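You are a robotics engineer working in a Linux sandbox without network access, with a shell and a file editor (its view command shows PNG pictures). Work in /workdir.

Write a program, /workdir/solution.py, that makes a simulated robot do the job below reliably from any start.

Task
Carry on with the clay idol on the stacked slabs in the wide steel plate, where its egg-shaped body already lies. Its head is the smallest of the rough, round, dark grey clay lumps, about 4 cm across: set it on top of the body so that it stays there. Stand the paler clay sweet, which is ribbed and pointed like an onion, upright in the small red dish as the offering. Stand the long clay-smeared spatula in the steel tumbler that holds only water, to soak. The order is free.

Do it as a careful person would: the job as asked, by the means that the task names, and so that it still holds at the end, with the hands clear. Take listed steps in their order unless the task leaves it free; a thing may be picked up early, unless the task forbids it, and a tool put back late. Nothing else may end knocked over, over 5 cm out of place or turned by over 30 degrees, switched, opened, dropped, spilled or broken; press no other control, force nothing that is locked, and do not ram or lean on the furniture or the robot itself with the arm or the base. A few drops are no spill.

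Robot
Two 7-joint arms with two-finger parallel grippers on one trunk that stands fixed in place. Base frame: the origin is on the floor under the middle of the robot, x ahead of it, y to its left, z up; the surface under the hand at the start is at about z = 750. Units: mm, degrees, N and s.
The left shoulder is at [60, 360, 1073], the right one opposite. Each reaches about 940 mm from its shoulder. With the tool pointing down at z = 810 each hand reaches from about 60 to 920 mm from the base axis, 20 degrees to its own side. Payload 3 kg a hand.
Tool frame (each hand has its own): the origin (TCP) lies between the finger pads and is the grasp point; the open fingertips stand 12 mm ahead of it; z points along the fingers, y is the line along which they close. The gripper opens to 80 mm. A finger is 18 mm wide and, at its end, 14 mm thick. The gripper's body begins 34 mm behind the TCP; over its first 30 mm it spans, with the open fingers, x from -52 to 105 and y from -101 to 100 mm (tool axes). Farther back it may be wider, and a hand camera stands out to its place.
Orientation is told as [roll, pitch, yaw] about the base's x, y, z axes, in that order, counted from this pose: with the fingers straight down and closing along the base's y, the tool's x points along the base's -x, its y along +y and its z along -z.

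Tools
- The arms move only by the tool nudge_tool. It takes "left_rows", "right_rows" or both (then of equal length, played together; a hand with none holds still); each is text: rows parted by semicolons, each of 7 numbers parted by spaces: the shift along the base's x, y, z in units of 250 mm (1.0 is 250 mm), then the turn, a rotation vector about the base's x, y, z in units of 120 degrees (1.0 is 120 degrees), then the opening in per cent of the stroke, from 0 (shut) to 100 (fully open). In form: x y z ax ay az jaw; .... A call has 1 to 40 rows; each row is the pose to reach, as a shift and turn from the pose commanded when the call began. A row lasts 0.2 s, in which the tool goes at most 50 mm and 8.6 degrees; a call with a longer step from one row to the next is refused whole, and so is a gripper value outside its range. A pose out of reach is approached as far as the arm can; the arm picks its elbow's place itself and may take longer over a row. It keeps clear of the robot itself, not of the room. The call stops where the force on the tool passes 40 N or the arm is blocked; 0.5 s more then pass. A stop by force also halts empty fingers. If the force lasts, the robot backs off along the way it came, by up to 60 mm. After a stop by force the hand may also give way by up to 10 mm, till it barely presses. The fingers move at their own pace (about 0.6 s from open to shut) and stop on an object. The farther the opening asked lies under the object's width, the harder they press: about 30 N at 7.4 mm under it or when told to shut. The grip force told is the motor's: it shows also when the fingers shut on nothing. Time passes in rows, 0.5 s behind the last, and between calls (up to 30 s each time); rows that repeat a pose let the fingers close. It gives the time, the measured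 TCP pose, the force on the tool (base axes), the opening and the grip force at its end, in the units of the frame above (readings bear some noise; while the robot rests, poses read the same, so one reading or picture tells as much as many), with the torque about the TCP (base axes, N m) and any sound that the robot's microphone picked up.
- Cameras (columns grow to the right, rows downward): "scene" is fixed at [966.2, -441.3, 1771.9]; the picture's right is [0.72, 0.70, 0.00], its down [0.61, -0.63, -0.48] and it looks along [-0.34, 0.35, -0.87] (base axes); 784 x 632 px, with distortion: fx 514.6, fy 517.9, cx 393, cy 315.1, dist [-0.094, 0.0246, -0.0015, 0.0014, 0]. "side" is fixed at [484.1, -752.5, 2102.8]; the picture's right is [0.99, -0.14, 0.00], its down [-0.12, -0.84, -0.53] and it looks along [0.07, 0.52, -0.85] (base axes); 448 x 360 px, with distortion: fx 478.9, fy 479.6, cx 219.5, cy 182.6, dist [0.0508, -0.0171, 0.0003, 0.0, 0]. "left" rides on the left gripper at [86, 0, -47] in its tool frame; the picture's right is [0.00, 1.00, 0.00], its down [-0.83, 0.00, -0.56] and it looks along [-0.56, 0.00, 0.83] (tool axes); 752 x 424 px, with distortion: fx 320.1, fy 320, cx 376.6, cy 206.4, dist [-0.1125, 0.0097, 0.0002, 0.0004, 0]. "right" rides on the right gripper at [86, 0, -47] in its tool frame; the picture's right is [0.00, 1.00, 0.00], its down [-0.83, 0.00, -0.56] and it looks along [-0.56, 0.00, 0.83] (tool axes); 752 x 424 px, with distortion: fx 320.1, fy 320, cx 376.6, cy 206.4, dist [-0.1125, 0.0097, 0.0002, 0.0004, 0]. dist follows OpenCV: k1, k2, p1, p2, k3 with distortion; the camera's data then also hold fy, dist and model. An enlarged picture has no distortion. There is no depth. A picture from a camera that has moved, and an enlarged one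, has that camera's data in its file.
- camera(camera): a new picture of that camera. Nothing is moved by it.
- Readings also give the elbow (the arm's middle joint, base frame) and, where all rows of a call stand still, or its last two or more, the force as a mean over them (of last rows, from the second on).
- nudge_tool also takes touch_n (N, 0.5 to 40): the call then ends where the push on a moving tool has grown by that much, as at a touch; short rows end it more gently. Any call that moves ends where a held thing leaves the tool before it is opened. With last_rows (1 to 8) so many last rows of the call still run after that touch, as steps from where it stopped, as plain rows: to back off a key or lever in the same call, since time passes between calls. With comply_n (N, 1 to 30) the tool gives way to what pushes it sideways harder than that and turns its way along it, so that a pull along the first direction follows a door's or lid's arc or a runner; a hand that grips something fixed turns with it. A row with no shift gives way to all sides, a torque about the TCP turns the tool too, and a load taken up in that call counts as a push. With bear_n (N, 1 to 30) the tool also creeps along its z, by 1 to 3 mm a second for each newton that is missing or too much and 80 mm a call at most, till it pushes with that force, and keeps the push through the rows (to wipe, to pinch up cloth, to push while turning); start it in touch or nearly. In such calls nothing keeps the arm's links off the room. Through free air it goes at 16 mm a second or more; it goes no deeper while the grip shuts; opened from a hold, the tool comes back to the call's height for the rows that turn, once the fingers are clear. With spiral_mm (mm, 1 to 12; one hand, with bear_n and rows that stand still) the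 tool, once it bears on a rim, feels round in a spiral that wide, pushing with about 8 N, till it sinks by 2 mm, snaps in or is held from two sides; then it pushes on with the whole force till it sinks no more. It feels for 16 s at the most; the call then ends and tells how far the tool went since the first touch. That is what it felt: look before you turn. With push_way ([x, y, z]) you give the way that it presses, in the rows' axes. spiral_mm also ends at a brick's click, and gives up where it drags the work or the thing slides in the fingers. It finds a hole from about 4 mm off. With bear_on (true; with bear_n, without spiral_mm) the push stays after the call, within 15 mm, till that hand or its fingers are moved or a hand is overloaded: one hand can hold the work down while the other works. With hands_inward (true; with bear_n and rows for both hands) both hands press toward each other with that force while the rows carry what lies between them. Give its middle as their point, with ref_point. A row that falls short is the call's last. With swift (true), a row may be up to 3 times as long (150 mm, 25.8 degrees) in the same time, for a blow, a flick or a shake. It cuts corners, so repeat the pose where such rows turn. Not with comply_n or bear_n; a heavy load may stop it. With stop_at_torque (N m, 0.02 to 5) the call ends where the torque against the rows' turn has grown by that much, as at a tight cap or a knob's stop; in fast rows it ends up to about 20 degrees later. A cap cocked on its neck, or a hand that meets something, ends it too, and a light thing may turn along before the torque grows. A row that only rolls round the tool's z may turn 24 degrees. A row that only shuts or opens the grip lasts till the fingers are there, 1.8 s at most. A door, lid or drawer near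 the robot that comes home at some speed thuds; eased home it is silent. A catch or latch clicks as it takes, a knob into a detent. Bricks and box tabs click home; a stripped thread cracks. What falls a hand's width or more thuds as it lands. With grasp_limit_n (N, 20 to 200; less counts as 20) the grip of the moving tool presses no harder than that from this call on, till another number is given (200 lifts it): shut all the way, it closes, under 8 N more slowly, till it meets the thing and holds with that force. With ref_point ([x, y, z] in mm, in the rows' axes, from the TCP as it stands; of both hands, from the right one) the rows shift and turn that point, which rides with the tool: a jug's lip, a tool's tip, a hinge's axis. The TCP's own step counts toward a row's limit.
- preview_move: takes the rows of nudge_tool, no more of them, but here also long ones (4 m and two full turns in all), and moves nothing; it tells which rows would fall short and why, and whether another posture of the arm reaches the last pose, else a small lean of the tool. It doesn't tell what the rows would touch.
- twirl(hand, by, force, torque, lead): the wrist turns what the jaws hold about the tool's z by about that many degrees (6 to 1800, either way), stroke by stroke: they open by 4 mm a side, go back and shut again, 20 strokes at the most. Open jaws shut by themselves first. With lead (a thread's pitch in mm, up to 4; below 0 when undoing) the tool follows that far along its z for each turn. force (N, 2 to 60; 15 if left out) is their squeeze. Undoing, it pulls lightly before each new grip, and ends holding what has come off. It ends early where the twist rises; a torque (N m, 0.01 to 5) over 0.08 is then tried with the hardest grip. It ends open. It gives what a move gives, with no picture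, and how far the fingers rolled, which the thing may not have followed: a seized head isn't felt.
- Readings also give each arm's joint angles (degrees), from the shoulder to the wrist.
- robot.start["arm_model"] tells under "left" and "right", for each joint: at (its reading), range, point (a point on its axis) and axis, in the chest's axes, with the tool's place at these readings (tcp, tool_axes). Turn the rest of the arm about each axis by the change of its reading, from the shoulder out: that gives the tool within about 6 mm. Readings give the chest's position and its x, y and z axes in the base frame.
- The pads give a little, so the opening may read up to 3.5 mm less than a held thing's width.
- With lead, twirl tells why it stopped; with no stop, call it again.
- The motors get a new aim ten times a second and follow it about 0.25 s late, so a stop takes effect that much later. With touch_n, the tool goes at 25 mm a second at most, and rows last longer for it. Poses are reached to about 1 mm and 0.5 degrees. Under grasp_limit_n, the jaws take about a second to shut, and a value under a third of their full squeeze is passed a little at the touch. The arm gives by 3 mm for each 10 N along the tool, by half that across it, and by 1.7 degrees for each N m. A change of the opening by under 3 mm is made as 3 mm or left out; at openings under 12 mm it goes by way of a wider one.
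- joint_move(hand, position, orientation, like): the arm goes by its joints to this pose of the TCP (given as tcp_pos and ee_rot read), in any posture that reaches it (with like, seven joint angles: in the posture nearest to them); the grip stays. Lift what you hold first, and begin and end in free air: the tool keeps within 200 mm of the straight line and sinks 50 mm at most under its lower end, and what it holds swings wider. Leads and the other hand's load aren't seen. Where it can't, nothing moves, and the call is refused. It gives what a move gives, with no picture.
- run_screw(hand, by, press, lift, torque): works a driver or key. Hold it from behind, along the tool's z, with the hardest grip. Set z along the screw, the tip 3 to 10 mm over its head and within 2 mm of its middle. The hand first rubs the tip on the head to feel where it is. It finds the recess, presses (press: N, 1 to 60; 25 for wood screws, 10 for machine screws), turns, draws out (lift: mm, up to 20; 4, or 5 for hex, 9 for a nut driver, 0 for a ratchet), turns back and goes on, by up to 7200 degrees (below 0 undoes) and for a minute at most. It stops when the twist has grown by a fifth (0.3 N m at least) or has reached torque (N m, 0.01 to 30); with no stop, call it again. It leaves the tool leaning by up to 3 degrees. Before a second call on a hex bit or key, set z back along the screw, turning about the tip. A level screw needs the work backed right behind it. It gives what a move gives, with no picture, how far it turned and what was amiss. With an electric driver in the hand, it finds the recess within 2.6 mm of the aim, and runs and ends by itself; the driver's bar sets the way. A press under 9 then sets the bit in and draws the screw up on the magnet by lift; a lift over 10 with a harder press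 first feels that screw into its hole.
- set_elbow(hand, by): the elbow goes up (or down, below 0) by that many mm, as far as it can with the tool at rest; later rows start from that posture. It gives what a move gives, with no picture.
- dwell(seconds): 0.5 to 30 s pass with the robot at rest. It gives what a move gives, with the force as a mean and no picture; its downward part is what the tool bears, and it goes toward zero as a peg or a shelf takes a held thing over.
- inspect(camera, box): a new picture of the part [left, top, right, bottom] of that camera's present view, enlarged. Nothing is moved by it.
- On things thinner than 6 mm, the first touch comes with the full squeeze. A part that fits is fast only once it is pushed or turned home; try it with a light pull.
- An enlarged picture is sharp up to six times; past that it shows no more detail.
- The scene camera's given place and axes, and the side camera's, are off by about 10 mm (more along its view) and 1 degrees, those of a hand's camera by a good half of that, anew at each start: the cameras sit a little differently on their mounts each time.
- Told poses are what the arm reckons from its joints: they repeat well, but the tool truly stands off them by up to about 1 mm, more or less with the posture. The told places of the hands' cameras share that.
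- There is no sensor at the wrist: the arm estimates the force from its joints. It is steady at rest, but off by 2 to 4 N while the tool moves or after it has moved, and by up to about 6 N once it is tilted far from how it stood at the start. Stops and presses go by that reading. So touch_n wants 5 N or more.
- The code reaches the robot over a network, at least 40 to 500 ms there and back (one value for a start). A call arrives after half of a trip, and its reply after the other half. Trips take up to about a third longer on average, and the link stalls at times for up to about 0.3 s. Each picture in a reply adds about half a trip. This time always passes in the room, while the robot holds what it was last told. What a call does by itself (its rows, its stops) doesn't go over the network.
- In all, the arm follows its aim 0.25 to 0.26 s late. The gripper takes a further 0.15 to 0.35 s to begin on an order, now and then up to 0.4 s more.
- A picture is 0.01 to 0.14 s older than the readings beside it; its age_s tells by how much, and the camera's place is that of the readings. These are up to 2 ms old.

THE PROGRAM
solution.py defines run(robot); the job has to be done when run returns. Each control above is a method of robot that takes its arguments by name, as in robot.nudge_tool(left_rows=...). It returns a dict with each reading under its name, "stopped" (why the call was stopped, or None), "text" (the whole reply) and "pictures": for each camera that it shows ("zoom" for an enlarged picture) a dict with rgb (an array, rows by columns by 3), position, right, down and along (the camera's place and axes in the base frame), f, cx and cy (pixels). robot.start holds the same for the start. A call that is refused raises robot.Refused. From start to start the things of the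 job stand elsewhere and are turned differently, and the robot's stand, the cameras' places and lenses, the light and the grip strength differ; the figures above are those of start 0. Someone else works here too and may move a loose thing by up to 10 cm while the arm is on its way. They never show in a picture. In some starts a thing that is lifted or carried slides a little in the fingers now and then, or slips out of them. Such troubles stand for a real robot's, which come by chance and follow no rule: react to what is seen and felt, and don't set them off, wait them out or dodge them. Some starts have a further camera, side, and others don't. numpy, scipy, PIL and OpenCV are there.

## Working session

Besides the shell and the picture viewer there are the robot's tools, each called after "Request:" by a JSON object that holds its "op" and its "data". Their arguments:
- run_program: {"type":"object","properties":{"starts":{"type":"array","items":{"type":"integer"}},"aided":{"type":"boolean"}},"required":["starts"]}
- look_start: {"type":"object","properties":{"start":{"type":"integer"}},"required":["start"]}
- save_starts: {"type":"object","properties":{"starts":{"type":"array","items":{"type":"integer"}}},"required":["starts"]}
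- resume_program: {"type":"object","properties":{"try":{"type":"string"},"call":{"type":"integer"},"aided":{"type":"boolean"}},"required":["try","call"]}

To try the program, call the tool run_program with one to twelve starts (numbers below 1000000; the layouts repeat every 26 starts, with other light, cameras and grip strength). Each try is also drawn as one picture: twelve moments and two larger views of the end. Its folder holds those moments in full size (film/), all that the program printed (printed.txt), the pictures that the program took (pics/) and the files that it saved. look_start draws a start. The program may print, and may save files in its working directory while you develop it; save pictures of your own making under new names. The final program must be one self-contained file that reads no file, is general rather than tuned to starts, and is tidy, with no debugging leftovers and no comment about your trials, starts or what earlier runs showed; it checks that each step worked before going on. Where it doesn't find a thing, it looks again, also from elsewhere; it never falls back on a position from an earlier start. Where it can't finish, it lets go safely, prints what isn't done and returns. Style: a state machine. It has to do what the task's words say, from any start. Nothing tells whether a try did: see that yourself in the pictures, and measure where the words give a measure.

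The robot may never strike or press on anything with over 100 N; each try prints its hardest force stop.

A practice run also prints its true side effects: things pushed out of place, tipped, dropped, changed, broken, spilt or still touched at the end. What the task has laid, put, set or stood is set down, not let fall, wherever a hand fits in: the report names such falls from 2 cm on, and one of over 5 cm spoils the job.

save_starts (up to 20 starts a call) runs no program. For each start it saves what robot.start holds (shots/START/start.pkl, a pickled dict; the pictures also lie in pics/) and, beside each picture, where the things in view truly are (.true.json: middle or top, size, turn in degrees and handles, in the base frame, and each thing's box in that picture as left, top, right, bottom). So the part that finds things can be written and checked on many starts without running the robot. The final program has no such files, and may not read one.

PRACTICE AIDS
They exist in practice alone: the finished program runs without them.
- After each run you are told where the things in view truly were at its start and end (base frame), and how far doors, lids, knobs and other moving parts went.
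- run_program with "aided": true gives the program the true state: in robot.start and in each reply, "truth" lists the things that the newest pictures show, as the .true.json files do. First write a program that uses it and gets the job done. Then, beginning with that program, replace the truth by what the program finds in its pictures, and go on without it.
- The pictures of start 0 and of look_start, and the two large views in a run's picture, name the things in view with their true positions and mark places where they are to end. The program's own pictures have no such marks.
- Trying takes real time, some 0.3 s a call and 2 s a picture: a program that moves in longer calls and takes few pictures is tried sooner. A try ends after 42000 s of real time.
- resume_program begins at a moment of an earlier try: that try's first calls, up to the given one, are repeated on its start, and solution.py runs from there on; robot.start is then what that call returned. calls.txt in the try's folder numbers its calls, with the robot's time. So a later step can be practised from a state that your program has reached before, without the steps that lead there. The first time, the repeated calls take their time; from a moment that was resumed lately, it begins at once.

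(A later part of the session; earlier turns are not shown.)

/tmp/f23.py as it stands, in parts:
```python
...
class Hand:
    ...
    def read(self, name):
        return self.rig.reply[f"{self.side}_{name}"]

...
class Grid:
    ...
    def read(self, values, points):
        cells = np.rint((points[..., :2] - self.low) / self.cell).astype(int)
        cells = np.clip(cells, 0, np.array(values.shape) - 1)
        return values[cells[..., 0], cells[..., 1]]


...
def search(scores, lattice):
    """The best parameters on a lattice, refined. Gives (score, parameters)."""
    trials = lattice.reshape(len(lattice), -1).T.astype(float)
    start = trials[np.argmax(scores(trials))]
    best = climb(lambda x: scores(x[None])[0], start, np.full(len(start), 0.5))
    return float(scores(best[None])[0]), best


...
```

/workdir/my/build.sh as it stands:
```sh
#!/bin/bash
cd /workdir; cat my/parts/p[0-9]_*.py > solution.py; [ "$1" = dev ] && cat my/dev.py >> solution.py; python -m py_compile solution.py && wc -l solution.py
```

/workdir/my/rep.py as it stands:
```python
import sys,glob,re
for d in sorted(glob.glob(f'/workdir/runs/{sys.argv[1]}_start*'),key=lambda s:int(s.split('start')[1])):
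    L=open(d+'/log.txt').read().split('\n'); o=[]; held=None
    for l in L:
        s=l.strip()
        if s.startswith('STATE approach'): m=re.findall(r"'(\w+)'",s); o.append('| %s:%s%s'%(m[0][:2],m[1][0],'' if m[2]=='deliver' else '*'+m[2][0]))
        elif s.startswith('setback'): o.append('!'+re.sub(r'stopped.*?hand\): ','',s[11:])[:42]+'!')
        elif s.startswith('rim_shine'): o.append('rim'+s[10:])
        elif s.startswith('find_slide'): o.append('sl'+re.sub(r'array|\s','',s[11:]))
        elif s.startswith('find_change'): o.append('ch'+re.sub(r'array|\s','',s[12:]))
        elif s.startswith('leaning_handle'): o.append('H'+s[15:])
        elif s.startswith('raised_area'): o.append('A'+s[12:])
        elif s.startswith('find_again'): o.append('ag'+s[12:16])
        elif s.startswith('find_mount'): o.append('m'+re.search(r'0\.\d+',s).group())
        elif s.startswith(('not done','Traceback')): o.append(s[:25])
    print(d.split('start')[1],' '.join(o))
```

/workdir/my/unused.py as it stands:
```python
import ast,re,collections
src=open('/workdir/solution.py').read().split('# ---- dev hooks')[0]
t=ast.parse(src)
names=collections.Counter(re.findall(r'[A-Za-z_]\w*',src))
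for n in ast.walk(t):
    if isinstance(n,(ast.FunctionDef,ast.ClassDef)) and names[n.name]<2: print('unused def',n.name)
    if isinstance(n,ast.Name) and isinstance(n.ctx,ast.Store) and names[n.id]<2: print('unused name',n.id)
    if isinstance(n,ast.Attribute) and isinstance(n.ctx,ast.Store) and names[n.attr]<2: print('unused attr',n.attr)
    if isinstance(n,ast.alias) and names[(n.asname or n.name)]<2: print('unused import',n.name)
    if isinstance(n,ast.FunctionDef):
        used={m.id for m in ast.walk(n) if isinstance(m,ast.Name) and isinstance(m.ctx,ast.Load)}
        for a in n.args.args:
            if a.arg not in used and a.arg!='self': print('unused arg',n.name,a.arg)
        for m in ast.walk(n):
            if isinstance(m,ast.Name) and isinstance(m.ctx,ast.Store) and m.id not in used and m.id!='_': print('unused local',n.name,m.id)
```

```bash
cd /workdir
python my/rep.py 030; python - <<'E'
import glob,re
for f in sorted(glob.glob('runs/030_start*/log.txt')):
    L=open(f).read().split('\n'); i=0
    while i<len(L):
        if L[i].startswith("STATE grasp ('head'"):
            s=[]; j=i+1
            while not L[j].startswith('STATE') and not L[j].startswith('setback'):
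                m=re.search(r"\] w ([\d.]+) ([-\d.]+) (\{.*\})?",L[j])
                if m and not m.group(3) and (float(m.group(2))>0.5 or float(m.group(1))<41): s.append(m.group(1)+'/'+m.group(2))
                j+=1
            print(f[5:17],' '.join(s),L[j][:40] if L[j].startswith('setb') else '')
        i+=1
E
```

```text
152 m0.44 m0.32 | sw:r !approach: the sweet is not where it was! | sw:r !grasp: the held thing left the tool; the c! | sw:l*r | sw:l | he:l ag0.76 A788 | sp:l sl(0.82,([-3.1,0.,-3.5])) rim0.34 H1.0 A815
153 m0.44 m0.38 | sw:r | he:l ag0.74 A593 | sp:r sl(0.89,([-0.5,0.,0.7])) rim0.37 H1.0 A609
154 m0.47 m0.42 | sw:r | he:r ag0.72 A853 | sp:l*r | sp:r !grasp: the held thing left the tool; the c! | sp:r sl(0.75,([0.2,-0.,-3.8])) rim0.37 H0.95 A864
155 m0.47 m0.41 | sw:r | he:l ag0.78 A816 | sp:l sl(0.82,([-1.7,-0.,3.7])) rim0.33 H1.0 A859
156 m0.45 m0.4 | sw:r | he:r ag0.82 A796 | sp:l sl(0.87,([-0.4,0.,0.2])) rim0.37 H0.95 A715
157 m0.45 m0.4 | sw:r | he:l ag0.76 A703 | sp:l sl(0.81,([-0.3,-0.,0.5])) rim0.38 H1.0 A784
158 m0.46 m0.41 | sw:r | he:r ag0.75 A792 | sp:l*r | sp:r sl(0.9,([0.4,-0.,-0.4])) rim0.35 H1.0 A841
159 m0.45 m0.42 | sw:r | he:l ag0.75 A825 | sp:l sl(0.89,([-0.1,0.,0.])) rim0.38 H1.0 A816
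160 m0.47 m0.39 | sw:r | he:r ag0.74 A817 | sp:r sl(0.65,([-8.9,-0.,-4.6])) rim0.35 H1.0 A800
161 m0.46 m0.4 | sw:r | he:l ag0.72 A719 | sp:l sl(0.81,([-0.9,-0.,1.2])) rim0.38 H1.0 A756
162 m0.48 m0.43 | sw:r | he:r ag0.72 A795 | sp:l sl(0.8,([-8.4,0.,0.])) rim0.38 H1.0 A783
165 m0.47 m0.41 | sw:l | he:l ag0.84 A723 | sp:l sl(0.88,([-0.,0.,0.4])) rim0.39 H1.0 A731
030_start152 42.1/4.9 42.1/4.9 42.1/4.1 42.1/4.6 42.1/4.2 
030_start153 45.9/2.7 45.5/3.3 44.6/5.0 44.6/4.7 44.6/4.7 44.6/5.3 44.6/4.6 
030_start154 43.1/3.3 42.5/4.1 42.5/3.7 42.5/3.4 42.5/3.1 42.5/3.7 
030_start155 40.0/3.1 40.6/1.5 40.0/2.8 39.6/3.2 38.8/5.5 38.8/4.8 38.8/5.2 38.8/4.9 38.8/4.8 
030_start156 47.5/1.0 46.5/2.5 45.8/2.7 45.2/3.3 44.8/3.7 44.8/3.3 44.1/4.8 44.1/4.4 44.1/4.5 44.1/4.9 44.1/4.8 
030_start157 44.2/0.7 43.7/1.9 42.6/3.8 42.6/4.0 42.5/4.0 42.5/3.1 42.5/3.1 
030_start158 41.8/0.7 41.0/1.1 40.5/2.3 39.4/3.9 39.4/3.9 39.4/3.7 39.4/3.6 39.4/3.5 
030_start159 44.3/1.2 42.4/4.2 42.4/4.0 42.4/4.0 42.4/4.1 42.4/4.4 
030_start160 44.0/1.3 42.6/3.6 42.6/3.8 42.6/4.2 42.4/3.8 42.4/3.8 
030_start161 40.9/0.2 40.3/1.1 38.9/4.8 38.9/5.4 38.6/4.5 38.6/4.6 38.6/5.0 
030_start162 47.0/0.7 41.5/0.6 41.0/0.9 39.4/4.5 39.4/4.4 39.4/4.2 39.4/4.0 39.4/4.4 
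030_start165 45.1/0.6 41.8/3.5 42.5/1.8 41.8/3.3 41.4/3.8 41.4/3.8 41.1/3.7 41.1/4.2 41.1/3.4 
```

```bash
cd /workdir && my/build.sh && cp solution.py my/final_031.py && awk 'length>110' solution.py; python my/unused.py; grep -nE "open\(|pickle|truth|imwrite|np\.save|np\.load|dev" solution.py; grep -n "print(" solution.py; sed -n 1178,1437p solution.py; md5sum solution.py
```

```text
2120 solution.py
unused def __matmul__
unused arg set_down grip
unused arg set_down grip
unused arg deliveries tool
1903:                print(f"setback in {state.__name__}: {setback}")
2112:                print(f"setback in finish: {setback}")
2115:                print(f"not done: {errand.duty}")

# Places of the hand cameras for a survey: hand, x, y and the tool's lean. The further ones are
# only used when something is still missing.
SURVEY_HEIGHT = TABLE + 430
STANDS = ([("right", 370, -200, 25), ("left", 370, 200, 25), ("right", 370, -470, 25),
           ("left", 400, 360, 20), ("left", 440, 40, 8)],
          [("left", 300, 0, 30), ("left", 540, 250, 15), ("right", 300, -330, 30),
           ("right", 540, -200, 15), ("right", 500, -600, 15)])
REACH = 700.0                            # how far from a shoulder things are looked for
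GOOD_MATCH = {"head": 0.5, "sweet": 0.55, "dish": 0.45, "tumbler": 0.42, "spatula": 0.55}
ROUGH = 0.048                            # between the sweet's roughness and a lump's
SWEET_LYING = 118.0                      # its tilt when it has fallen over


def viewing(point, distance, slants=(0,), leans=(20, 32, 8)):
    """Ways to put a hand camera at that distance from a point, so far off the vertical."""
    ways = []
    for slant in slants:
        for rank, lean in enumerate(leans):
            if -28 <= slant + lean - LENS_PITCH <= 2:
                for yaw in range(-180, 180, 30):
                    axes = attitude(yaw, lean)
                    eye = point + distance * turn(heading(yaw + 90), -slant) @ UP
                    cost = 0.5 * rank + abs(slant - slants[0]) / 5
                    ways.append(Way(cost, [Pose(eye - axes @ LENS, axes)]))
    return ways


class Scene:
    """Finds the things of the job and keeps the planner's room in step with what is seen."""

    def __init__(self, rig):
        self.rig, self.room = rig, rig.room
        self.poses = {}
        self.plate = None
        self.body = None
        self.bare_plate = None           # a hand, its posture and its picture of the plate without the head

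    def note(self, name, pose):
        self.poses[name] = pose
        balls = SHAPES[name].balls
        self.room.put(name, [(x, y, radius + 3, z + radius + 1)
                             for (x, y, z), radius in zip(pose.apply(balls[:, :3]), balls[:, 3])])

    def forget(self, name):
        self.poses.pop(name, None)
        self.room.drop(name)

    def table_grid(self):
        return Grid((self.room.edge - 30, -900), (1050, self.room.wall + 15), 2.5)

    def candidates(self, views, name, count, near=None):
        """The likeliest places of a thing within the arms' reach, or only around a point."""
        grid = self.table_grid() if near is None else Grid.around(near, 150, 2.5)
        reach = np.min([grid.distance(hand.chain.shoulder) for hand in self.rig.hands], axis=0)
        allowed = (reach < REACH) & (grid.x > self.room.edge) & (grid.y < self.room.wall - 10)
        return scan(views, SHAPES[name], grid, count, allowed)

    def hints(self, views, name, count, least):
        """Separate places where at least one view shows the thing so well, the best first.

        Glare, or the cameras' small errors, can spoil a match over all the views together.
        """
        fits = [max((fit([view], SHAPES[name], pose) for view in views), key=lambda entry: entry[0])
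                for _, pose in self.candidates(views, name, count)]
        places = []
        for likeness, pose in sorted(fits, key=lambda entry: -entry[0]):
            middle = middle_of(name, pose)
            if likeness > least and all(apart(middle, place) > 30 for place in places):
                places.append(middle)
        return places

    # the survey

    def stand(self, hand, eye, lean):
        """Bring a hand's camera to a place, looking ahead and down. Tells whether that is possible."""
        axes = attitude(0, lean)
        ways = [Way(0, [Pose(np.array(eye, float) - axes @ LENS, axes)])]
        if hand.try_to_go(ways):
            return True
        hand.other.park()
        return bool(hand.try_to_go(ways))

    def calibrate(self, hand):
        """Seat a camera by its fingers, seen against the bare front of the table."""
        for x, y, lean in ((290, 200, 35), (330, 120, 45), (290, 280, 40), (370, 200, 25)):
            if self.stand(hand, (x, y * hand.chain.outward, TABLE + 330), lean):
                views = []
                for opening in (45, 80):
                    hand.glide(opening=opening, rest=2)
                    views.append(hand.look())
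                contrast, mount = find_mount(views)
                if contrast > 0.3:
                    hand.mount = mount
                    return
        raise Setback(f"the {hand.side} camera does not show its fingers clearly")

    def survey(self, wanted):
        """Look over the whole table for the wanted things, from further places if need be."""
        views = []
        for stands in STANDS:
            for side, x, y, lean in stands:
                hand = getattr(self.rig, side)
                if self.stand(hand, (x, y, SURVEY_HEIGHT), lean):
                    views.append(hand.look())
                    if self.room.clutter is None and side == "left":
                        with suppress(Setback):
                            self.room.edge, self.room.wall = find_bounds(views)
            if self.room.clutter is None:
                self.furnish(views)
            wanted = self.find_things(views, wanted)
            if not wanted:
                break

    def furnish(self, views):
        """Tell the planner about the things that are no part of the job."""
        self.room.edge, self.room.wall = find_bounds(views)
        grid = self.table_grid()
        self.room.clutter = grid, find_clutter(views, grid)
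        vase = find_vase(views, grid)
        if vase is not None:
            flowers = (*vase[:2], 150, TABLE + 750, TABLE + 380)
            self.room.put("vase", [(*vase[:2], 80, TABLE + 430), flowers])

    def find_things(self, views, wanted):
        """Note the wanted things that the views show, and give those that they do not."""
        if self.plate is None:
            likeness, centre = find_plate(views, self.table_grid())
            if likeness > 1.0:
                self.plate = centre
                self.room.put("plate", [(*centre[:2], PLATE_RADIUS + 3, PLATE_RIM)])
                self.room.put("idol", [(*centre[:2], 75, TABLE + 105)])
        for name in wanted & {"dish", "tumbler", "spatula"}:
            if not (self.take_best(name, views, margin=0.08) or self.look_closer(name, views)
                    or self.take_best(name, views)):
                self.poses.pop(name, None)
        round_ones = wanted & {"head", "sweet"}
        for name in round_ones:
            self.forget(name)
        for place in self.hints(views, "sweet", 8, 0.42) if round_ones else ():
            if round_ones and not self.is_taken(place):
                with suppress(OutOfReach):
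                    round_ones -= self.examine(place, round_ones)
        return wanted - self.known()

    def known(self):
        return set(self.poses) | ({"plate"} if self.plate is not None else set())

    def take_best(self, name, views, near=None, margin=0.0):
        """Note a thing where it matches best. Tells whether it matches well there."""
        for likeness, pose in self.candidates(views, name, 3 if near is None else 1, near)[:1]:
            if likeness > GOOD_MATCH[name] + margin:
                self.note(name, pose)
                return True
        return False

    def is_taken(self, point):
        """Whether a known thing lies there, so that it cannot be a loose lump or sweet."""
        return self.room.gaps(at(point, TABLE + 5)[None], np.zeros(1), ("dish",))[0] < 6

    # closer looks

    def bring_camera(self, ways, hands):
        """Take one of the ways with the first hand that can, and give that hand.

        While a thing is held, the holding hand does the looking.
        """
        for hand in [hand for hand in hands if len(hand.load)] or hands:
            if hand.can_do(ways, Setting(beside=PARKED)):
                hand.other.park()
                if hand.try_to_go(ways):
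                    return hand
        raise OutOfReach("no camera can be brought there")

    def look_down_on(self, point, height=215, aside=0):
        """Gives a hand and its picture, in which the point lies so far beside the middle."""
        ways = [Way(way.cost + extra / 30, [way.poses[0] @ Pose(np.array([0.0, aside, 0.0]))])
                for extra in (0, 60, 130)
                for way in viewing(at(point, TABLE), height + extra, (0, 10, -10, -20))]
        hand = self.bring_camera(ways, self.rig.nearest_first(point))
        return hand, hand.look()

    def look_closer(self, name, views):
        """Look from straight above where the views hint at a thing, and where it last was."""
        places = self.hints(views, name, 5, GOOD_MATCH[name] - 0.05)[:3]
        if name in self.poses:
            places.insert(1, middle_of(name, self.poses[name]))
        for place in places:
            with suppress(OutOfReach):
                if self.take_best(name, [self.look_down_on(place, 300)[1]], place, margin=0.1):
                    return True
        return False

    def examine(self, point, wanted):
        """Look closely at the small round things near a point; note and give the wanted ones."""
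        hand, view = self.look_down_on(point)
        found = set()
        for likeness, pose in self.candidates([view], "sweet", 3, point):
            if likeness > 0.45 and wanted - found and not self.is_taken(pose.place):
                name, pose = self.tell_apart(hand.zoom(view, pose.apply(15 * UP), 42), pose)
                if name in wanted and name not in found:
                    self.note(name, pose)
                    found.add(name)
        return found

    def tell_apart(self, view, rough):
        """The head or the sweet, and its pose; None for what is neither."""
        dish = self.poses.get("dish")
        floor = DISH_FLOOR if dish is not None and apart(dish.place, rough.place) < 30 else TABLE
        likeness, upright = fit([view], SHAPES["sweet"], rough.at_height(floor))
        belly = upright.apply(SWEET_BELLY * UP)
        roughness, tip = ribs(view, belly)
        if roughness > ROUGH:
            likeness, pose = fit([view], SHAPES["head"], upright)
            return "head" if likeness > GOOD_MATCH["head"] else None, pose
        sight = unit(view.eye - belly)
        astray = tip - (SWEET_TIP - SWEET_BELLY) * (UP - sight * sight[2])
        options = [(likeness + 0.1 * (np.linalg.norm(astray) < 10), upright)]
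        tilts = (SWEET_LYING,) if floor == TABLE else (35, 70, 100)
        for angle in tilts if np.linalg.norm(astray) > 6 else ():
            for yaw in (0, 180):
                axes = turn(UP, bearing(astray) + yaw) @ turn([0, 1, 0], angle)
                pose = resting("sweet", Pose(belly - 14 * axes[:, 2], axes), floor)
                options.append(fit([view], SHAPES["sweet"], pose, turns=True))
        likeness, pose = max(options, key=lambda option: option[0])
        return "sweet" if likeness > GOOD_MATCH["sweet"] else None, pose

    def follow(self, view, name):
        """Check a thing against a new picture, as it may have been moved. Tells whether it is seen."""
        shape, pose = SHAPES[name], self.poses[name]
        if np.isnan(outline_match(view, shape, pose)):
            shape = shape._replace(parts=shape.parts[:1])
        likeness, fitted = fit([view], shape, pose)
        if likeness > GOOD_MATCH[name] + 0.2:
            self.note(name, fitted)
            return True
        inside = view.sample(shape.layer, pose.apply(np.vstack(shape.parts) * 0.7
                                                     + np.vstack(shape.parts).mean(axis=0) * 0.3))
        return likeness > 0.25 and mean_of(inside, 0.0) > 0.6

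    def keep_track(self, view, name):
        """Make sure by a new picture where the dish or the tumbler stands."""
        place = self.poses[name].place
        if not (self.follow(view, name) or self.take_best(name, [view], place, margin=0.1)):
            raise Setback(f"the {name} is not where it was")

    def watch_neighbours(self, view, but):
        """Note where the dish and the tumbler are now, if the picture shows them elsewhere."""
        for name in {"dish", "tumbler"} & set(self.poses) - {but}:
            if match([view], SHAPES[name], self.poses[name]) < 0.3:
                self.take_best(name, [view], self.poses[name].place, margin=0.2)

    # the idol

    def stereo(self, point, height, zoom=None):
        """A hand and its four pictures of a place, from the corners of a small square above it."""
        corners = np.array([(28, 28, 0), (-28, 28, 0), (-28, -28, 0), (28, -28, 0)], float)
        ways = [Way(way.cost, way.poses + [way.poses[0].shifted(corner) for corner in corners])
                for way in viewing(at(point, TABLE), height, (0, 10), (28, 20))]
        hand = self.bring_camera(ways, self.rig.nearest_first(point))
5628cfaadf81e1b5b04b51a69abb4ef0  solution.py
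```

Request:
{"op": "run_program", "data": {"starts": [163,164,166,167,168,169,170,171,172,173,174,175], "aided": false}}

```text
start 163: the program ran to its end; ended at 295 s after 198 calls; force stops 0; side effects: none; picture: runs/031_start163/film.png
truly, at the start (base frame, mm): small stock lump middle [445.0, -70.0, 766.0]; clay ball middle [730.0, 6.0, 797.0]; dry clay modak middle [364.0, 281.0, 772.0], turned 30.0 degrees; red diya top [481.0, -225.0, 756.0], turned 51.0 degrees; clay spatula middle [467.0, 386.0, 765.0], turned 72.0 degrees; rinsing tumbler middle [295.0, -66.0, 799.0], turned -35.0 degrees; yellow flower bunch middle [809.0, 421.0, 1105.0], turned -90.0 degrees; string lights lead middle [428.0, 535.0, 1170.0]; red lamp dish middle [481.0, -225.0, 762.0], turned 51.0 degrees; tall vase middle [809.0, 438.0, 963.0], turned -90.0 degrees; string lights plug middle [350.0, 535.0, 1110.0], turned 0.0 degrees; small steel bowl middle [668.0, 298.0, 768.0], turned -90.0 degrees; small clay slab middle [730.0, 6.0, 774.0]; large clay slab middle [732.0, 24.0, 761.0]; wide steel plate middle [721.0, 26.0, 759.0], turned -90.0 degrees; newspaper sheet middle [675.0, -345.0, 750.0], its own corners [[532.0, -192.0, 750.0], [549.0, -512.0, 751.0], [818.0, -498.0, 750.0], [801.0, -178.0, 751.0]], 100% lying open
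truly, at the end (base frame, mm): small stock lump middle [733.0, 5.0, 832.0]; clay ball middle [730.0, 6.0, 796.0]; dry clay modak middle [477.0, -223.0, 778.0], turned -28.0 degrees; red diya top [481.0, -225.0, 756.0], turned 51.0 degrees; clay spatula middle [273.0, -50.0, 846.0], turned -42.0 degrees; rinsing tumbler middle [295.0, -66.0, 799.0], turned -35.0 degrees; string lights lead middle [428.0, 535.0, 1170.0]; string lights plug middle [350.0, 535.0, 1110.0], turned 0.0 degrees; yellow flower bunch middle [809.0, 421.0, 1105.0], turned -90.0 degrees
truly, parts that move: wheel head turns from 0 (shut) to 360 (open) degrees: 0 at the start, 0 to 0 on the way, 0 at the end; socket switch turns from -8 (shut) to 8 (open) degrees: 8 at the start, 8 to 8 on the way, 8 at the end; left table drawer slides from 0 (shut) to 320 (open) mm: 0 at the start, 0 to 0 on the way, 0 at the end

start 164: the program ran to its end; ended at 321 s after 227 calls; force stops 0; side effects: none; picture: runs/031_start164/film.png
truly, at the start (base frame, mm): small stock lump middle [395.0, -20.0, 766.0]; clay ball middle [680.0, 56.0, 797.0]; dry clay modak middle [392.0, 38.0, 772.0], turned -172.0 degrees; red diya top [428.0, -433.0, 756.0], turned 30.0 degrees; clay spatula middle [448.0, 488.0, 765.0], turned -110.0 degrees; rinsing tumbler middle [383.0, -99.0, 799.0], turned -81.0 degrees; yellow flower bunch middle [759.0, 471.0, 1105.0], turned -90.0 degrees; small clay slab middle [680.0, 56.0, 774.0]; small steel bowl middle [618.0, 348.0, 768.0], turned -90.0 degrees; large clay slab middle [682.0, 74.0, 761.0]; newspaper sheet middle [625.0, -295.0, 750.0], its own corners [[482.0, -142.0, 750.0], [498.0, -462.0, 751.0], [768.0, -448.0, 750.0],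 [751.0, -128.0, 751.0]], 100% lying open; tall vase middle [759.0, 488.0, 963.0], turned -90.0 degrees; wide steel plate middle [671.0, 75.0, 759.0], turned -90.0 degrees; clay scrap middle [818.0, 309.0, 757.0]
truly, at the end (base frame, mm): small stock lump middle [677.0, 60.0, 833.0]; clay ball middle [680.0, 56.0, 796.0]; dry clay modak middle [427.0, -433.0, 778.0], turned 135.0 degrees; red diya top [428.0, -433.0, 756.0], turned 30.0 degrees; clay spatula middle [407.0, -87.0, 846.0], turned -149.0 degrees; rinsing tumbler middle [383.0, -99.0, 799.0], turned -81.0 degrees; string lights lead middle [378.0, 585.0, 1170.0]; string lights plug middle [300.0, 585.0, 1110.0], turned 0.0 degrees; yellow flower bunch middle [759.0, 471.0, 1105.0], turned -90.0 degrees; socket switch middle [300.0, 583.0, 1022.0], turned to 8.0 degrees (shut -8.0, open 8.0)
truly, parts that move: wheel head turns from 0 (shut) to 360 (open) degrees: 0 at the start, 0 to 0 on the way, 0 at the end; socket switch turns from -8 (shut) to 8 (open) degrees: 8 at the start, 8 to 8 on the way, 8 at the end; press lid turns from 0 (shut) to 105 (open) degrees: -0 at the start, -0 to -0 on the way, -0 at the end

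start 166: the program ran to its end; ended at 278 s after 190 calls; force stops 0; side effects: none; picture: runs/031_start166/film.png
truly, at the start (base frame, mm): small stock lump middle [445.0, 30.0, 766.0]; clay ball middle [730.0, 106.0, 797.0]; dry clay modak middle [288.0, 193.0, 772.0], turned -47.0 degrees; red diya top [422.0, -448.0, 756.0], turned -60.0 degrees; clay spatula middle [444.0, 421.0, 765.0], turned -18.0 degrees; rinsing tumbler middle [366.0, -70.0, 799.0], turned -161.0 degrees; yellow flower bunch middle [809.0, 521.0, 1105.0], turned -90.0 degrees; string lights lead middle [428.0, 635.0, 1170.0]; newspaper sheet middle [675.0, -245.0, 750.0], its own corners [[532.0, -92.0, 750.0], [548.0, -412.0, 751.0], [818.0, -398.0, 750.0], [801.0, -78.0, 751.0]], 100% lying open; tall vase middle [809.0, 538.0, 963.0], turned -90.0 degrees; socket switch middle [350.0, 633.0, 1022.0], turned to 8.0 degrees (shut -8.0, open 8.0); small steel bowl middle [668.0, 398.0, 768.0], turned -90.0 degrees; wheel head middle [680.0, -525.0, 815.0], turned to 0.0 degrees (shut 0.0, open 360.0)
truly, at the end (base frame, mm): small stock lump middle [735.0, 105.0, 832.0]; clay ball middle [730.0, 106.0, 796.0]; dry clay modak middle [422.0, -449.0, 778.0], turned -136.0 degrees; red diya top [422.0, -448.0, 756.0], turned -60.0 degrees; clay spatula middle [391.0, -61.0, 846.0], turned -165.0 degrees; rinsing tumbler middle [366.0, -70.0, 799.0], turned -161.0 degrees; string lights lead middle [428.0, 635.0, 1170.0]; string lights plug middle [350.0, 635.0, 1110.0], turned 0.0 degrees; socket switch middle [350.0, 633.0, 1022.0], turned to 8.0 degrees (shut -8.0, open 8.0); yellow flower bunch middle [809.0, 521.0, 1105.0], turned -90.0 degrees
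truly, parts that move: socket switch turns from -8 (shut) to 8 (open) degrees: 8 at the start, 8 to 8 on the way, 8 at the end; wheel head turns from 0 (shut) to 360 (open) degrees: 0 at the start, 0 to 0 on the way, 0 at the end; left table drawer slides from 0 (shut) to 320 (open) mm: 0 at the start, 0 to 0 on the way, 0 at the end; press lid turns from 0 (shut) to 105 (open) degrees: -0 at the start, -0 to -0 on the way, -0 at the end

start 167: the program ran to its end; ended at 256 s after 195 calls; force stops 0; side effects: none; picture: runs/031_start167/film.png
truly, at the start (base frame, mm): small stock lump middle [445.0, -70.0, 766.0]; clay ball middle [730.0, 6.0, 797.0]; dry clay modak middle [352.0, 108.0, 772.0], turned -60.0 degrees; red diya top [390.0, -527.0, 756.0], turned 29.0 degrees; clay spatula middle [417.0, 299.0, 765.0], turned 141.0 degrees; rinsing tumbler middle [495.0, -137.0, 799.0], turned 87.0 degrees; yellow flower bunch middle [809.0, 421.0, 1105.0], turned -90.0 degrees; small steel bowl middle [668.0, 298.0, 768.0], turned -90.0 degrees; tall vase middle [809.0, 438.0, 963.0], turned -90.0 degrees; string lights lead middle [428.0, 535.0, 1170.0]; small clay slab middle [730.0, 6.0, 774.0]; string lights plug middle [350.0, 535.0, 1110.0], turned 0.0 degrees; large clay slab middle [732.0, 24.0, 761.0]; wide steel plate middle [721.0, 26.0, 759.0], turned -90.0 degrees; newspaper sheet middle [675.0, -345.0, 750.0], its own corners [[532.0, -192.0, 750.0], [549.0, -512.0, 751.0], [818.0, -498.0, 750.0], [801.0, -178.0, 751.0]], 100% lying open; red lamp dish middle [390.0, -527.0, 762.0], turned 29.0 degrees
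truly, at the end (base frame, mm): small stock lump middle [728.0, 7.0, 831.0]; clay ball middle [730.0, 6.0, 796.0]; dry clay modak middle [386.0, -524.0, 778.0], turned -151.0 degrees; red diya top [390.0, -527.0, 756.0], turned 28.0 degrees; clay spatula middle [472.0, -150.0, 846.0], turned 29.0 degrees; rinsing tumbler middle [495.0, -137.0, 799.0], turned 87.0 degrees; string lights lead middle [428.0, 535.0, 1170.0]; string lights plug middle [350.0, 535.0, 1110.0], turned 0.0 degrees; yellow flower bunch middle [809.0, 421.0, 1105.0], turned -90.0 degrees
truly, parts that move: left table drawer slides from 0 (shut) to 320 (open) mm: 0 at the start, 0 to 0 on the way, 0 at the end; wheel head turns from 0 (shut) to 360 (open) degrees: 0 at the start, 0 to 0 on the way, 0 at the end; socket switch turns from -8 (shut) to 8 (open) degrees: 8 at the start, 8 to 8 on the way, 8 at the end; right table drawer slides from 0 (shut) to 320 (open) mm: 0 at the start, 0 to 0 on the way, 0 at the end; press lid turns from 0 (shut) to 105 (open) degrees: -0 at the start, -0 to -0 on the way, -0 at the end

start 168: the program ran to its end; ended at 479 s after 329 calls; force stops 0; side effects: none; picture: runs/031_start168/film.png
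truly, at the start (base frame, mm): small stock lump middle [445.0, -70.0, 766.0]; clay ball middle [730.0, 6.0, 797.0]; dry clay modak middle [284.0, -116.0, 772.0], turned 20.0 degrees; red diya top [466.0, -318.0, 756.0], turned 56.0 degrees; clay spatula middle [469.0, 200.0, 765.0], turned -110.0 degrees; rinsing tumbler middle [382.0, 21.0, 799.0], turned 2.0 degrees; yellow flower bunch middle [809.0, 421.0, 1105.0], turned -90.0 degrees; red lamp dish middle [466.0, -318.0, 762.0], turned 56.0 degrees; newspaper sheet middle [675.0, -345.0, 750.0], its own corners [[532.0, -192.0, 750.0], [549.0, -512.0, 751.0], [818.0, -498.0, 750.0], [801.0, -178.0, 751.0]], 100% lying open; string lights lead middle [428.0, 535.0, 1170.0]; tall vase middle [809.0, 438.0, 963.0], turned -90.0 degrees; small steel bowl middle [668.0, 298.0, 768.0], turned -90.0 degrees; string lights plug middle [350.0, 535.0, 1110.0], turned 0.0 degrees; small clay slab middle [730.0, 6.0, 774.0]; socket switch middle [350.0, 533.0, 1022.0], turned to 8.0 degrees (shut -8.0, open 8.0); large clay slab middle [732.0, 24.0, 761.0]
truly, at the end (base frame, mm): small stock lump middle [729.0, 9.0, 832.0]; clay ball middle [730.0, 6.0, 796.0]; dry clay modak middle [466.0, -317.0, 778.0], turned 83.0 degrees; red diya top [466.0, -318.0, 756.0], turned 56.0 degrees; clay spatula middle [409.0, 22.0, 846.0], turned 180.0 degrees; rinsing tumbler middle [382.0, 21.0, 799.0], turned 2.0 degrees; string lights lead middle [428.0, 535.0, 1170.0]; string lights plug middle [350.0, 535.0, 1110.0], turned 0.0 degrees; socket switch middle [350.0, 533.0, 1022.0], turned to 8.0 degrees (shut -8.0, open 8.0); yellow flower bunch middle [809.0, 421.0, 1105.0], turned -90.0 degrees
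truly, parts that move: socket switch turns from -8 (shut) to 8 (open) degrees: 8 at the start, 8 to 8 on the way, 8 at the end; left table drawer slides from 0 (shut) to 320 (open) mm: 0 at the start, 0 to 0 on the way, 0 at the end; wheel head turns from 0 (shut) to 360 (open) degrees: 0 at the start, 0 to 0 on the way, 0 at the end
setback in grasp: stopped in row 3 (right hand): the held thing left the tool; the commanded pose is now the measured one
setback in approach: the sweet is not where it was

start 169: the program ran to its end; ended at 299 s after 187 calls; force stops 0; side effects: none; picture: runs/031_start169/film.png
truly, at the start (base frame, mm): small stock lump middle [445.0, -70.0, 766.0]; clay ball middle [730.0, 6.0, 797.0]; dry clay modak middle [367.0, 284.0, 772.0], turned 110.0 degrees; red diya top [421.0, -417.0, 756.0], turned -3.0 degrees; clay spatula middle [473.0, 278.0, 765.0], turned 104.0 degrees; rinsing tumbler middle [416.0, -176.0, 799.0], turned -112.0 degrees; yellow flower bunch middle [809.0, 421.0, 1105.0], turned -90.0 degrees; string lights lead middle [428.0, 535.0, 1170.0]; tall vase middle [809.0, 438.0, 963.0], turned -90.0 degrees; small steel bowl middle [668.0, 298.0, 768.0], turned -90.0 degrees; string lights plug middle [350.0, 535.0, 1110.0], turned 0.0 degrees; socket switch middle [350.0, 533.0, 1022.0], turned to 8.0 degrees (shut -8.0, open 8.0); red lamp dish middle [421.0, -417.0, 762.0], turned -3.0 degrees; clay scrap middle [868.0, 259.0, 757.0]; small clay slab middle [730.0, 6.0, 774.0]; large clay slab middle [732.0, 24.0, 761.0]
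truly, at the end (base frame, mm): small stock lump middle [730.0, 9.0, 832.0]; clay ball middle [730.0, 6.0, 796.0]; dry clay modak middle [422.0, -414.0, 778.0], turned 47.0 degrees; red diya top [421.0, -417.0, 756.0], turned -3.0 degrees; clay spatula middle [394.0, -190.0, 846.0], turned 27.0 degrees; rinsing tumbler middle [416.0, -176.0, 799.0], turned -112.0 degrees; string lights lead middle [428.0, 535.0, 1170.0]; string lights plug middle [350.0, 535.0, 1110.0], turned 0.0 degrees; socket switch middle [350.0, 533.0, 1022.0], turned to 8.0 degrees (shut -8.0, open 8.0); yellow flower bunch middle [809.0, 421.0, 1105.0], turned -90.0 degrees
truly, parts that move: socket switch turns from -8 (shut) to 8 (open) degrees: 8 at the start, 8 to 8 on the way, 8 at the end; wheel head turns from 0 (shut) to 360 (open) degrees: 0 at the start, 0 to 0 on the way, 0 at the end

start 170: the program ran to its end; ended at 373 s after 233 calls; force stops 0; side effects: none; picture: runs/031_start170/film.png
truly, at the start (base frame, mm): small stock lump middle [445.0, -70.0, 766.0]; clay ball middle [730.0, 6.0, 797.0]; dry clay modak middle [344.0, 196.0, 772.0], turned -102.0 degrees; red diya top [481.0, -379.0, 756.0], turned 28.0 degrees; clay spatula middle [490.0, 309.0, 765.0], turned -179.0 degrees; rinsing tumbler middle [452.0, -232.0, 799.0], turned 169.0 degrees; red lamp dish middle [481.0, -379.0, 762.0], turned 28.0 degrees; yellow flower bunch middle [809.0, 421.0, 1105.0], turned -90.0 degrees; newspaper sheet middle [675.0, -345.0, 750.0], its own corners [[532.0, -192.0, 750.0], [548.0, -512.0, 751.0], [818.0, -498.0, 750.0], [801.0, -178.0, 751.0]], 100% lying open; small steel bowl middle [668.0, 298.0, 768.0], turned -90.0 degrees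; small clay slab middle [730.0, 6.0, 774.0]; large clay slab middle [732.0, 24.0, 761.0]; wide steel plate middle [721.0, 25.0, 759.0], turned -90.0 degrees; tall vase middle [809.0, 438.0, 963.0], turned -90.0 degrees; string lights lead middle [428.0, 535.0, 1170.0]; string lights plug middle [350.0, 535.0, 1110.0], turned 0.0 degrees
truly, at the end (base frame, mm): small stock lump middle [728.0, 9.0, 833.0]; clay ball middle [730.0, 6.0, 796.0]; dry clay modak middle [480.0, -377.0, 778.0], turned 179.0 degrees; red diya top [481.0, -379.0, 756.0], turned 28.0 degrees; clay spatula middle [430.0, -246.0, 846.0], turned 29.0 degrees; rinsing tumbler middle [452.0, -232.0, 799.0], turned 169.0 degrees; string lights lead middle [428.0, 535.0, 1170.0]; string lights plug middle [350.0, 535.0, 1110.0], turned 0.0 degrees; socket switch middle [350.0, 533.0, 1022.0], turned to 8.0 degrees (shut -8.0, open 8.0); yellow flower bunch middle [809.0, 421.0, 1105.0], turned -90.0 degrees
truly, parts that move: wheel head turns from 0 (shut) to 360 (open) degrees: 0 at the start, 0 to 0 on the way, 0 at the end; socket switch turns from -8 (shut) to 8 (open) degrees: 8 at the start, 8 to 8 on the way, 8 at the end
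setback in approach: the sweet is not where it was

start 171: the program ran to its end; ended at 391 s after 255 calls; force stops 0; side effects: none; picture: runs/031_start171/film.png
truly, at the start (base frame, mm): small stock lump middle [445.0, 30.0, 766.0]; clay ball middle [730.0, 106.0, 797.0]; dry clay modak middle [310.0, 251.0, 772.0], turned -111.0 degrees; red diya top [418.0, -254.0, 756.0], turned 86.0 degrees; clay spatula middle [401.0, 514.0, 765.0], turned -101.0 degrees; rinsing tumbler middle [292.0, -234.0, 799.0], turned 12.0 degrees; string lights lead middle [428.0, 635.0, 1170.0]; string lights plug middle [350.0, 635.0, 1110.0], turned 0.0 degrees; socket switch middle [350.0, 633.0, 1022.0], turned to 8.0 degrees (shut -8.0, open 8.0); newspaper sheet middle [675.0, -245.0, 750.0], its own corners [[532.0, -92.0, 750.0], [548.0, -412.0, 751.0], [818.0, -398.0, 750.0], [801.0, -78.0, 751.0]], 100% lying open; red lamp dish middle [418.0, -254.0, 762.0], turned 86.0 degrees; small steel bowl middle [668.0, 398.0, 768.0], turned -90.0 degrees; yellow flower bunch middle [809.0, 521.0, 1105.0], turned -90.0 degrees; wheel head middle [680.0, -525.0, 815.0], turned to 0.0 degrees (shut 0.0, open 360.0); tall vase middle [809.0, 538.0, 963.0], turned -90.0 degrees
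truly, at the end (base frame, mm): small stock lump middle [730.0, 109.0, 832.0]; clay ball middle [730.0, 106.0, 796.0]; dry clay modak middle [419.0, -256.0, 778.0], turned -24.0 degrees; red diya top [418.0, -254.0, 756.0], turned 86.0 degrees; clay spatula middle [271.0, -250.0, 846.0], turned 34.0 degrees; rinsing tumbler middle [292.0, -234.0, 799.0], turned 12.0 degrees; string lights lead middle [428.0, 635.0, 1170.0]; string lights plug middle [350.0, 635.0, 1110.0], turned 0.0 degrees; socket switch middle [350.0, 633.0, 1022.0], turned to 8.0 degrees (shut -8.0, open 8.0); yellow flower bunch middle [809.0, 521.0, 1105.0], turned -90.0 degrees
truly, parts that move: socket switch turns from -8 (shut) to 8 (open) degrees: 8 at the start, 8 to 8 on the way, 8 at the end; wheel head turns from 0 (shut) to 360 (open) degrees: 0 at the start, 0 to 0 on the way, 0 at the end; left table drawer slides from 0 (shut) to 320 (open) mm: 0 at the start, 0 to 0 on the way, 0 at the end
setback in grasp: stopped in row 3 (left hand): the held thing left the tool; the commanded pose is now the measured one

start 172: the program ran to its end; ended at 484 s after 332 calls; force stops 0; side effects: none; picture: runs/031_start172/film.png
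truly, at the start (base frame, mm): small stock lump middle [395.0, -20.0, 766.0]; clay ball middle [680.0, 56.0, 797.0]; dry clay modak middle [367.0, 206.0, 772.0], turned 121.0 degrees; red diya top [393.0, -407.0, 756.0], turned 48.0 degrees; clay spatula middle [300.0, 483.0, 765.0], turned -49.0 degrees; rinsing tumbler middle [273.0, -13.0, 799.0], turned 88.0 degrees; yellow flower bunch middle [759.0, 471.0, 1105.0], turned -90.0 degrees; string lights lead middle [378.0, 585.0, 1170.0]; tall vase middle [759.0, 488.0, 963.0], turned -90.0 degrees; string lights plug middle [300.0, 585.0, 1110.0], turned 0.0 degrees; small steel bowl middle [618.0, 348.0, 768.0], turned -90.0 degrees; newspaper sheet middle [625.0, -295.0, 750.0], its own corners [[482.0, -142.0, 750.0], [498.0, -462.0, 751.0], [768.0, -448.0, 750.0], [751.0, -128.0, 751.0]], 100% lying open; small clay slab middle [680.0, 56.0, 774.0]; socket switch middle [300.0, 583.0, 1022.0], turned to 8.0 degrees (shut -8.0, open 8.0); large clay slab middle [682.0, 74.0, 761.0]; wide steel plate middle [671.0, 75.0, 759.0], turned -90.0 degrees
truly, at the end (base frame, mm): small stock lump middle [679.0, 58.0, 832.0]; clay ball middle [680.0, 56.0, 796.0]; dry clay modak middle [390.0, -409.0, 778.0], turned 46.0 degrees; red diya top [392.0, -407.0, 756.0], turned 48.0 degrees; clay spatula middle [247.0, -6.0, 845.0], turned -14.0 degrees; rinsing tumbler middle [273.0, -13.0, 799.0], turned 88.0 degrees; string lights lead middle [378.0, 585.0, 1170.0]; string lights plug middle [300.0, 585.0, 1110.0], turned 0.0 degrees; yellow flower bunch middle [759.0, 471.0, 1105.0], turned -90.0 degrees; socket switch middle [300.0, 583.0, 1022.0], turned to 8.0 degrees (shut -8.0, open 8.0)
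truly, parts that move: socket switch turns from -8 (shut) to 8 (open) degrees: 8 at the start, 8 to 8 on the way, 8 at the end; wheel head turns from 0 (shut) to 360 (open) degrees: 0 at the start, 0 to 0 on the way, 0 at the end; press lid turns from 0 (shut) to 105 (open) degrees: -0 at the start, -0 to -0 on the way, -0 at the end
setback in approach: the sweet is not where it was
setback in verify: the sweet does not stand in the red dish
setback in grasp: stopped in row 2 (right hand): the held thing left the tool; the commanded pose is now the measured one
setback in grasp: stopped in row 3 (left hand): the held thing left the tool; the commanded pose is now the measured one

start 173: the program ran to its end; ended at 323 s after 225 calls; force stops 0; side effects: none; picture: runs/031_start173/film.png
truly, at the start (base frame, mm): small stock lump middle [445.0, 30.0, 766.0]; clay ball middle [730.0, 106.0, 797.0]; dry clay modak middle [429.0, 112.0, 772.0], turned 75.0 degrees; red diya top [312.0, -290.0, 756.0], turned -74.0 degrees; clay spatula middle [491.0, 415.0, 765.0], turned -102.0 degrees; rinsing tumbler middle [342.0, 72.0, 799.0], turned 28.0 degrees; string lights lead middle [428.0, 635.0, 1170.0]; string lights plug middle [350.0, 635.0, 1110.0], turned 0.0 degrees; socket switch middle [350.0, 633.0, 1022.0], turned to 8.0 degrees (shut -8.0, open 8.0); newspaper sheet middle [675.0, -245.0, 750.0], its own corners [[532.0, -92.0, 750.0], [549.0, -412.0, 751.0], [818.0, -398.0, 750.0], [801.0, -78.0, 751.0]], 100% lying open; yellow flower bunch middle [809.0, 521.0, 1105.0], turned -90.0 degrees; small clay slab middle [730.0, 106.0, 774.0]; large clay slab middle [732.0, 124.0, 761.0]; wide steel plate middle [721.0, 126.0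, 759.0], turned -90.0 degrees; small steel bowl middle [668.0, 398.0, 768.0], turned -90.0 degrees
truly, at the end (base frame, mm): small stock lump middle [731.0, 106.0, 832.0]; clay ball middle [730.0, 106.0, 796.0]; dry clay modak middle [311.0, -289.0, 778.0], turned -31.0 degrees; red diya top [312.0, -290.0, 756.0], turned -74.0 degrees; clay spatula middle [324.0, 92.0, 846.0], turned -46.0 degrees; rinsing tumbler middle [342.0, 72.0, 799.0], turned 28.0 degrees; string lights lead middle [428.0, 635.0, 1170.0]; string lights plug middle [350.0, 635.0, 1110.0], turned 0.0 degrees; socket switch middle [350.0, 633.0, 1022.0], turned to 8.0 degrees (shut -8.0, open 8.0); yellow flower bunch middle [809.0, 521.0, 1105.0], turned -90.0 degrees
truly, parts that move: socket switch turns from -8 (shut) to 8 (open) degrees: 8 at the start, 8 to 8 on the way, 8 at the end; wheel head turns from 0 (shut) to 360 (open) degrees: 0 at the start, 0 to 0 on the way, 0 at the end
setback in approach: the sweet is not where it was

start 174: the program ran to its end; ended at 365 s after 198 calls; force stops 0; side effects: none; picture: runs/031_start174/film.png
truly, at the start (base frame, mm): small stock lump middle [445.0, -70.0, 766.0]; clay ball middle [730.0, 6.0, 797.0]; dry clay modak middle [325.0, 224.0, 772.0], turned 23.0 degrees; red diya top [449.0, -487.0, 756.0], turned -20.0 degrees; clay spatula middle [454.0, 339.0, 765.0], turned 49.0 degrees; rinsing tumbler middle [431.0, -2.0, 799.0], turned 21.0 degrees; string lights lead middle [428.0, 535.0, 1170.0]; small steel bowl middle [668.0, 298.0, 768.0], turned -90.0 degrees; yellow flower bunch middle [809.0, 421.0, 1105.0], turned -90.0 degrees; newspaper sheet middle [675.0, -345.0, 750.0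], its own corners [[532.0, -192.0, 750.0], [549.0, -512.0, 751.0], [818.0, -498.0, 750.0], [801.0, -178.0, 751.0]], 100% lying open; tall vase middle [809.0, 438.0, 963.0], turned -90.0 degrees; small clay slab middle [730.0, 6.0, 774.0]; wide steel plate middle [721.0, 26.0, 759.0], turned -90.0 degrees; large clay slab middle [732.0, 24.0, 761.0]
truly, at the end (base frame, mm): small stock lump middle [727.0, 11.0, 832.0]; clay ball middle [730.0, 6.0, 796.0]; dry clay modak middle [452.0, -487.0, 778.0], turned -71.0 degrees; red diya top [449.0, -487.0, 756.0], turned -20.0 degrees; clay spatula middle [415.0, 20.0, 846.0], turned -44.0 degrees; rinsing tumbler middle [431.0, -2.0, 799.0], turned 21.0 degrees; string lights lead middle [428.0, 535.0, 1170.0]; string lights plug middle [350.0, 535.0, 1110.0], turned 0.0 degrees; socket switch middle [350.0, 533.0, 1022.0], turned to 8.0 degrees (shut -8.0, open 8.0); yellow flower bunch middle [809.0, 421.0, 1105.0], turned -90.0 degrees
truly, parts that move: wheel head turns from 0 (shut) to 360 (open) degrees: 0 at the start, 0 to 0 on the way, 0 at the end; socket switch turns from -8 (shut) to 8 (open) degrees: 8 at the start, 8 to 8 on the way, 8 at the end; press lid turns from 0 (shut) to 105 (open) degrees: -0 at the start, -0 to -0 on the way, -0 at the end

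start 175: the program ran to its end; ended at 280 s after 202 calls; force stops 0; side effects: none; picture: runs/031_start175/film.png
truly, at the start (base frame, mm): small stock lump middle [445.0, -70.0, 766.0]; clay ball middle [730.0, 6.0, 797.0]; dry clay modak middle [464.0, 78.0, 772.0], turned -85.0 degrees; red diya top [407.0, -480.0, 756.0], turned 35.0 degrees; clay spatula middle [471.0, 301.0, 765.0], turned -76.0 degrees; rinsing tumbler middle [354.0, -26.0, 799.0], turned 147.0 degrees; string lights lead middle [428.0, 535.0, 1170.0]; string lights plug middle [350.0, 535.0, 1110.0], turned 0.0 degrees; socket switch middle [350.0, 533.0, 1022.0], turned to 8.0 degrees (shut -8.0, open 8.0); yellow flower bunch middle [809.0, 421.0, 1105.0], turned -90.0 degrees; small steel bowl middle [668.0, 298.0, 768.0], turned -90.0 degrees; newspaper sheet middle [675.0, -345.0, 750.0], its own corners [[532.0, -192.0, 750.0], [549.0, -512.0, 751.0], [818.0, -498.0, 750.0], [801.0, -178.0, 751.0]], 100% lying open; red lamp dish middle [407.0, -480.0, 762.0], turned 35.0 degrees; tall vase middle [809.0, 438.0, 963.0], turned -90.0 degrees
truly, at the end (base frame, mm): small stock lump middle [729.0, 10.0, 832.0]; clay ball middle [730.0, 6.0, 796.0]; dry clay modak middle [409.0, -479.0, 778.0], turned -178.0 degrees; red diya top [407.0, -480.0, 756.0], turned 35.0 degrees; clay spatula middle [329.0, -35.0, 846.0], turned 17.0 degrees; rinsing tumbler middle [354.0, -26.0, 799.0], turned 147.0 degrees; string lights lead middle [428.0, 535.0, 1170.0]; string lights plug middle [350.0, 535.0, 1110.0], turned 0.0 degrees; socket switch middle [350.0, 533.0, 1022.0], turned to 8.0 degrees (shut -8.0, open 8.0); yellow flower bunch middle [809.0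, 421.0, 1105.0], turned -90.0 degrees
truly, parts that move: socket switch turns from -8 (shut) to 8 (open) degrees: 8 at the start, 8 to 8 on the way, 8 at the end; left table drawer slides from 0 (shut) to 320 (open) mm: 0 at the start, 0 to 0 on the way, 0 at the end; wheel head turns from 0 (shut) to 360 (open) degrees: 0 at the start, 0 to 0 on the way, 0 at the end; right table drawer slides from 0 (shut) to 320 (open) mm: 0 at the start, 0 to 0 on the way, 0 at the end; press lid turns from 0 (shut) to 105 (open) degrees: -0 at the start, -0 to -0 on the way, -0 at the end
```

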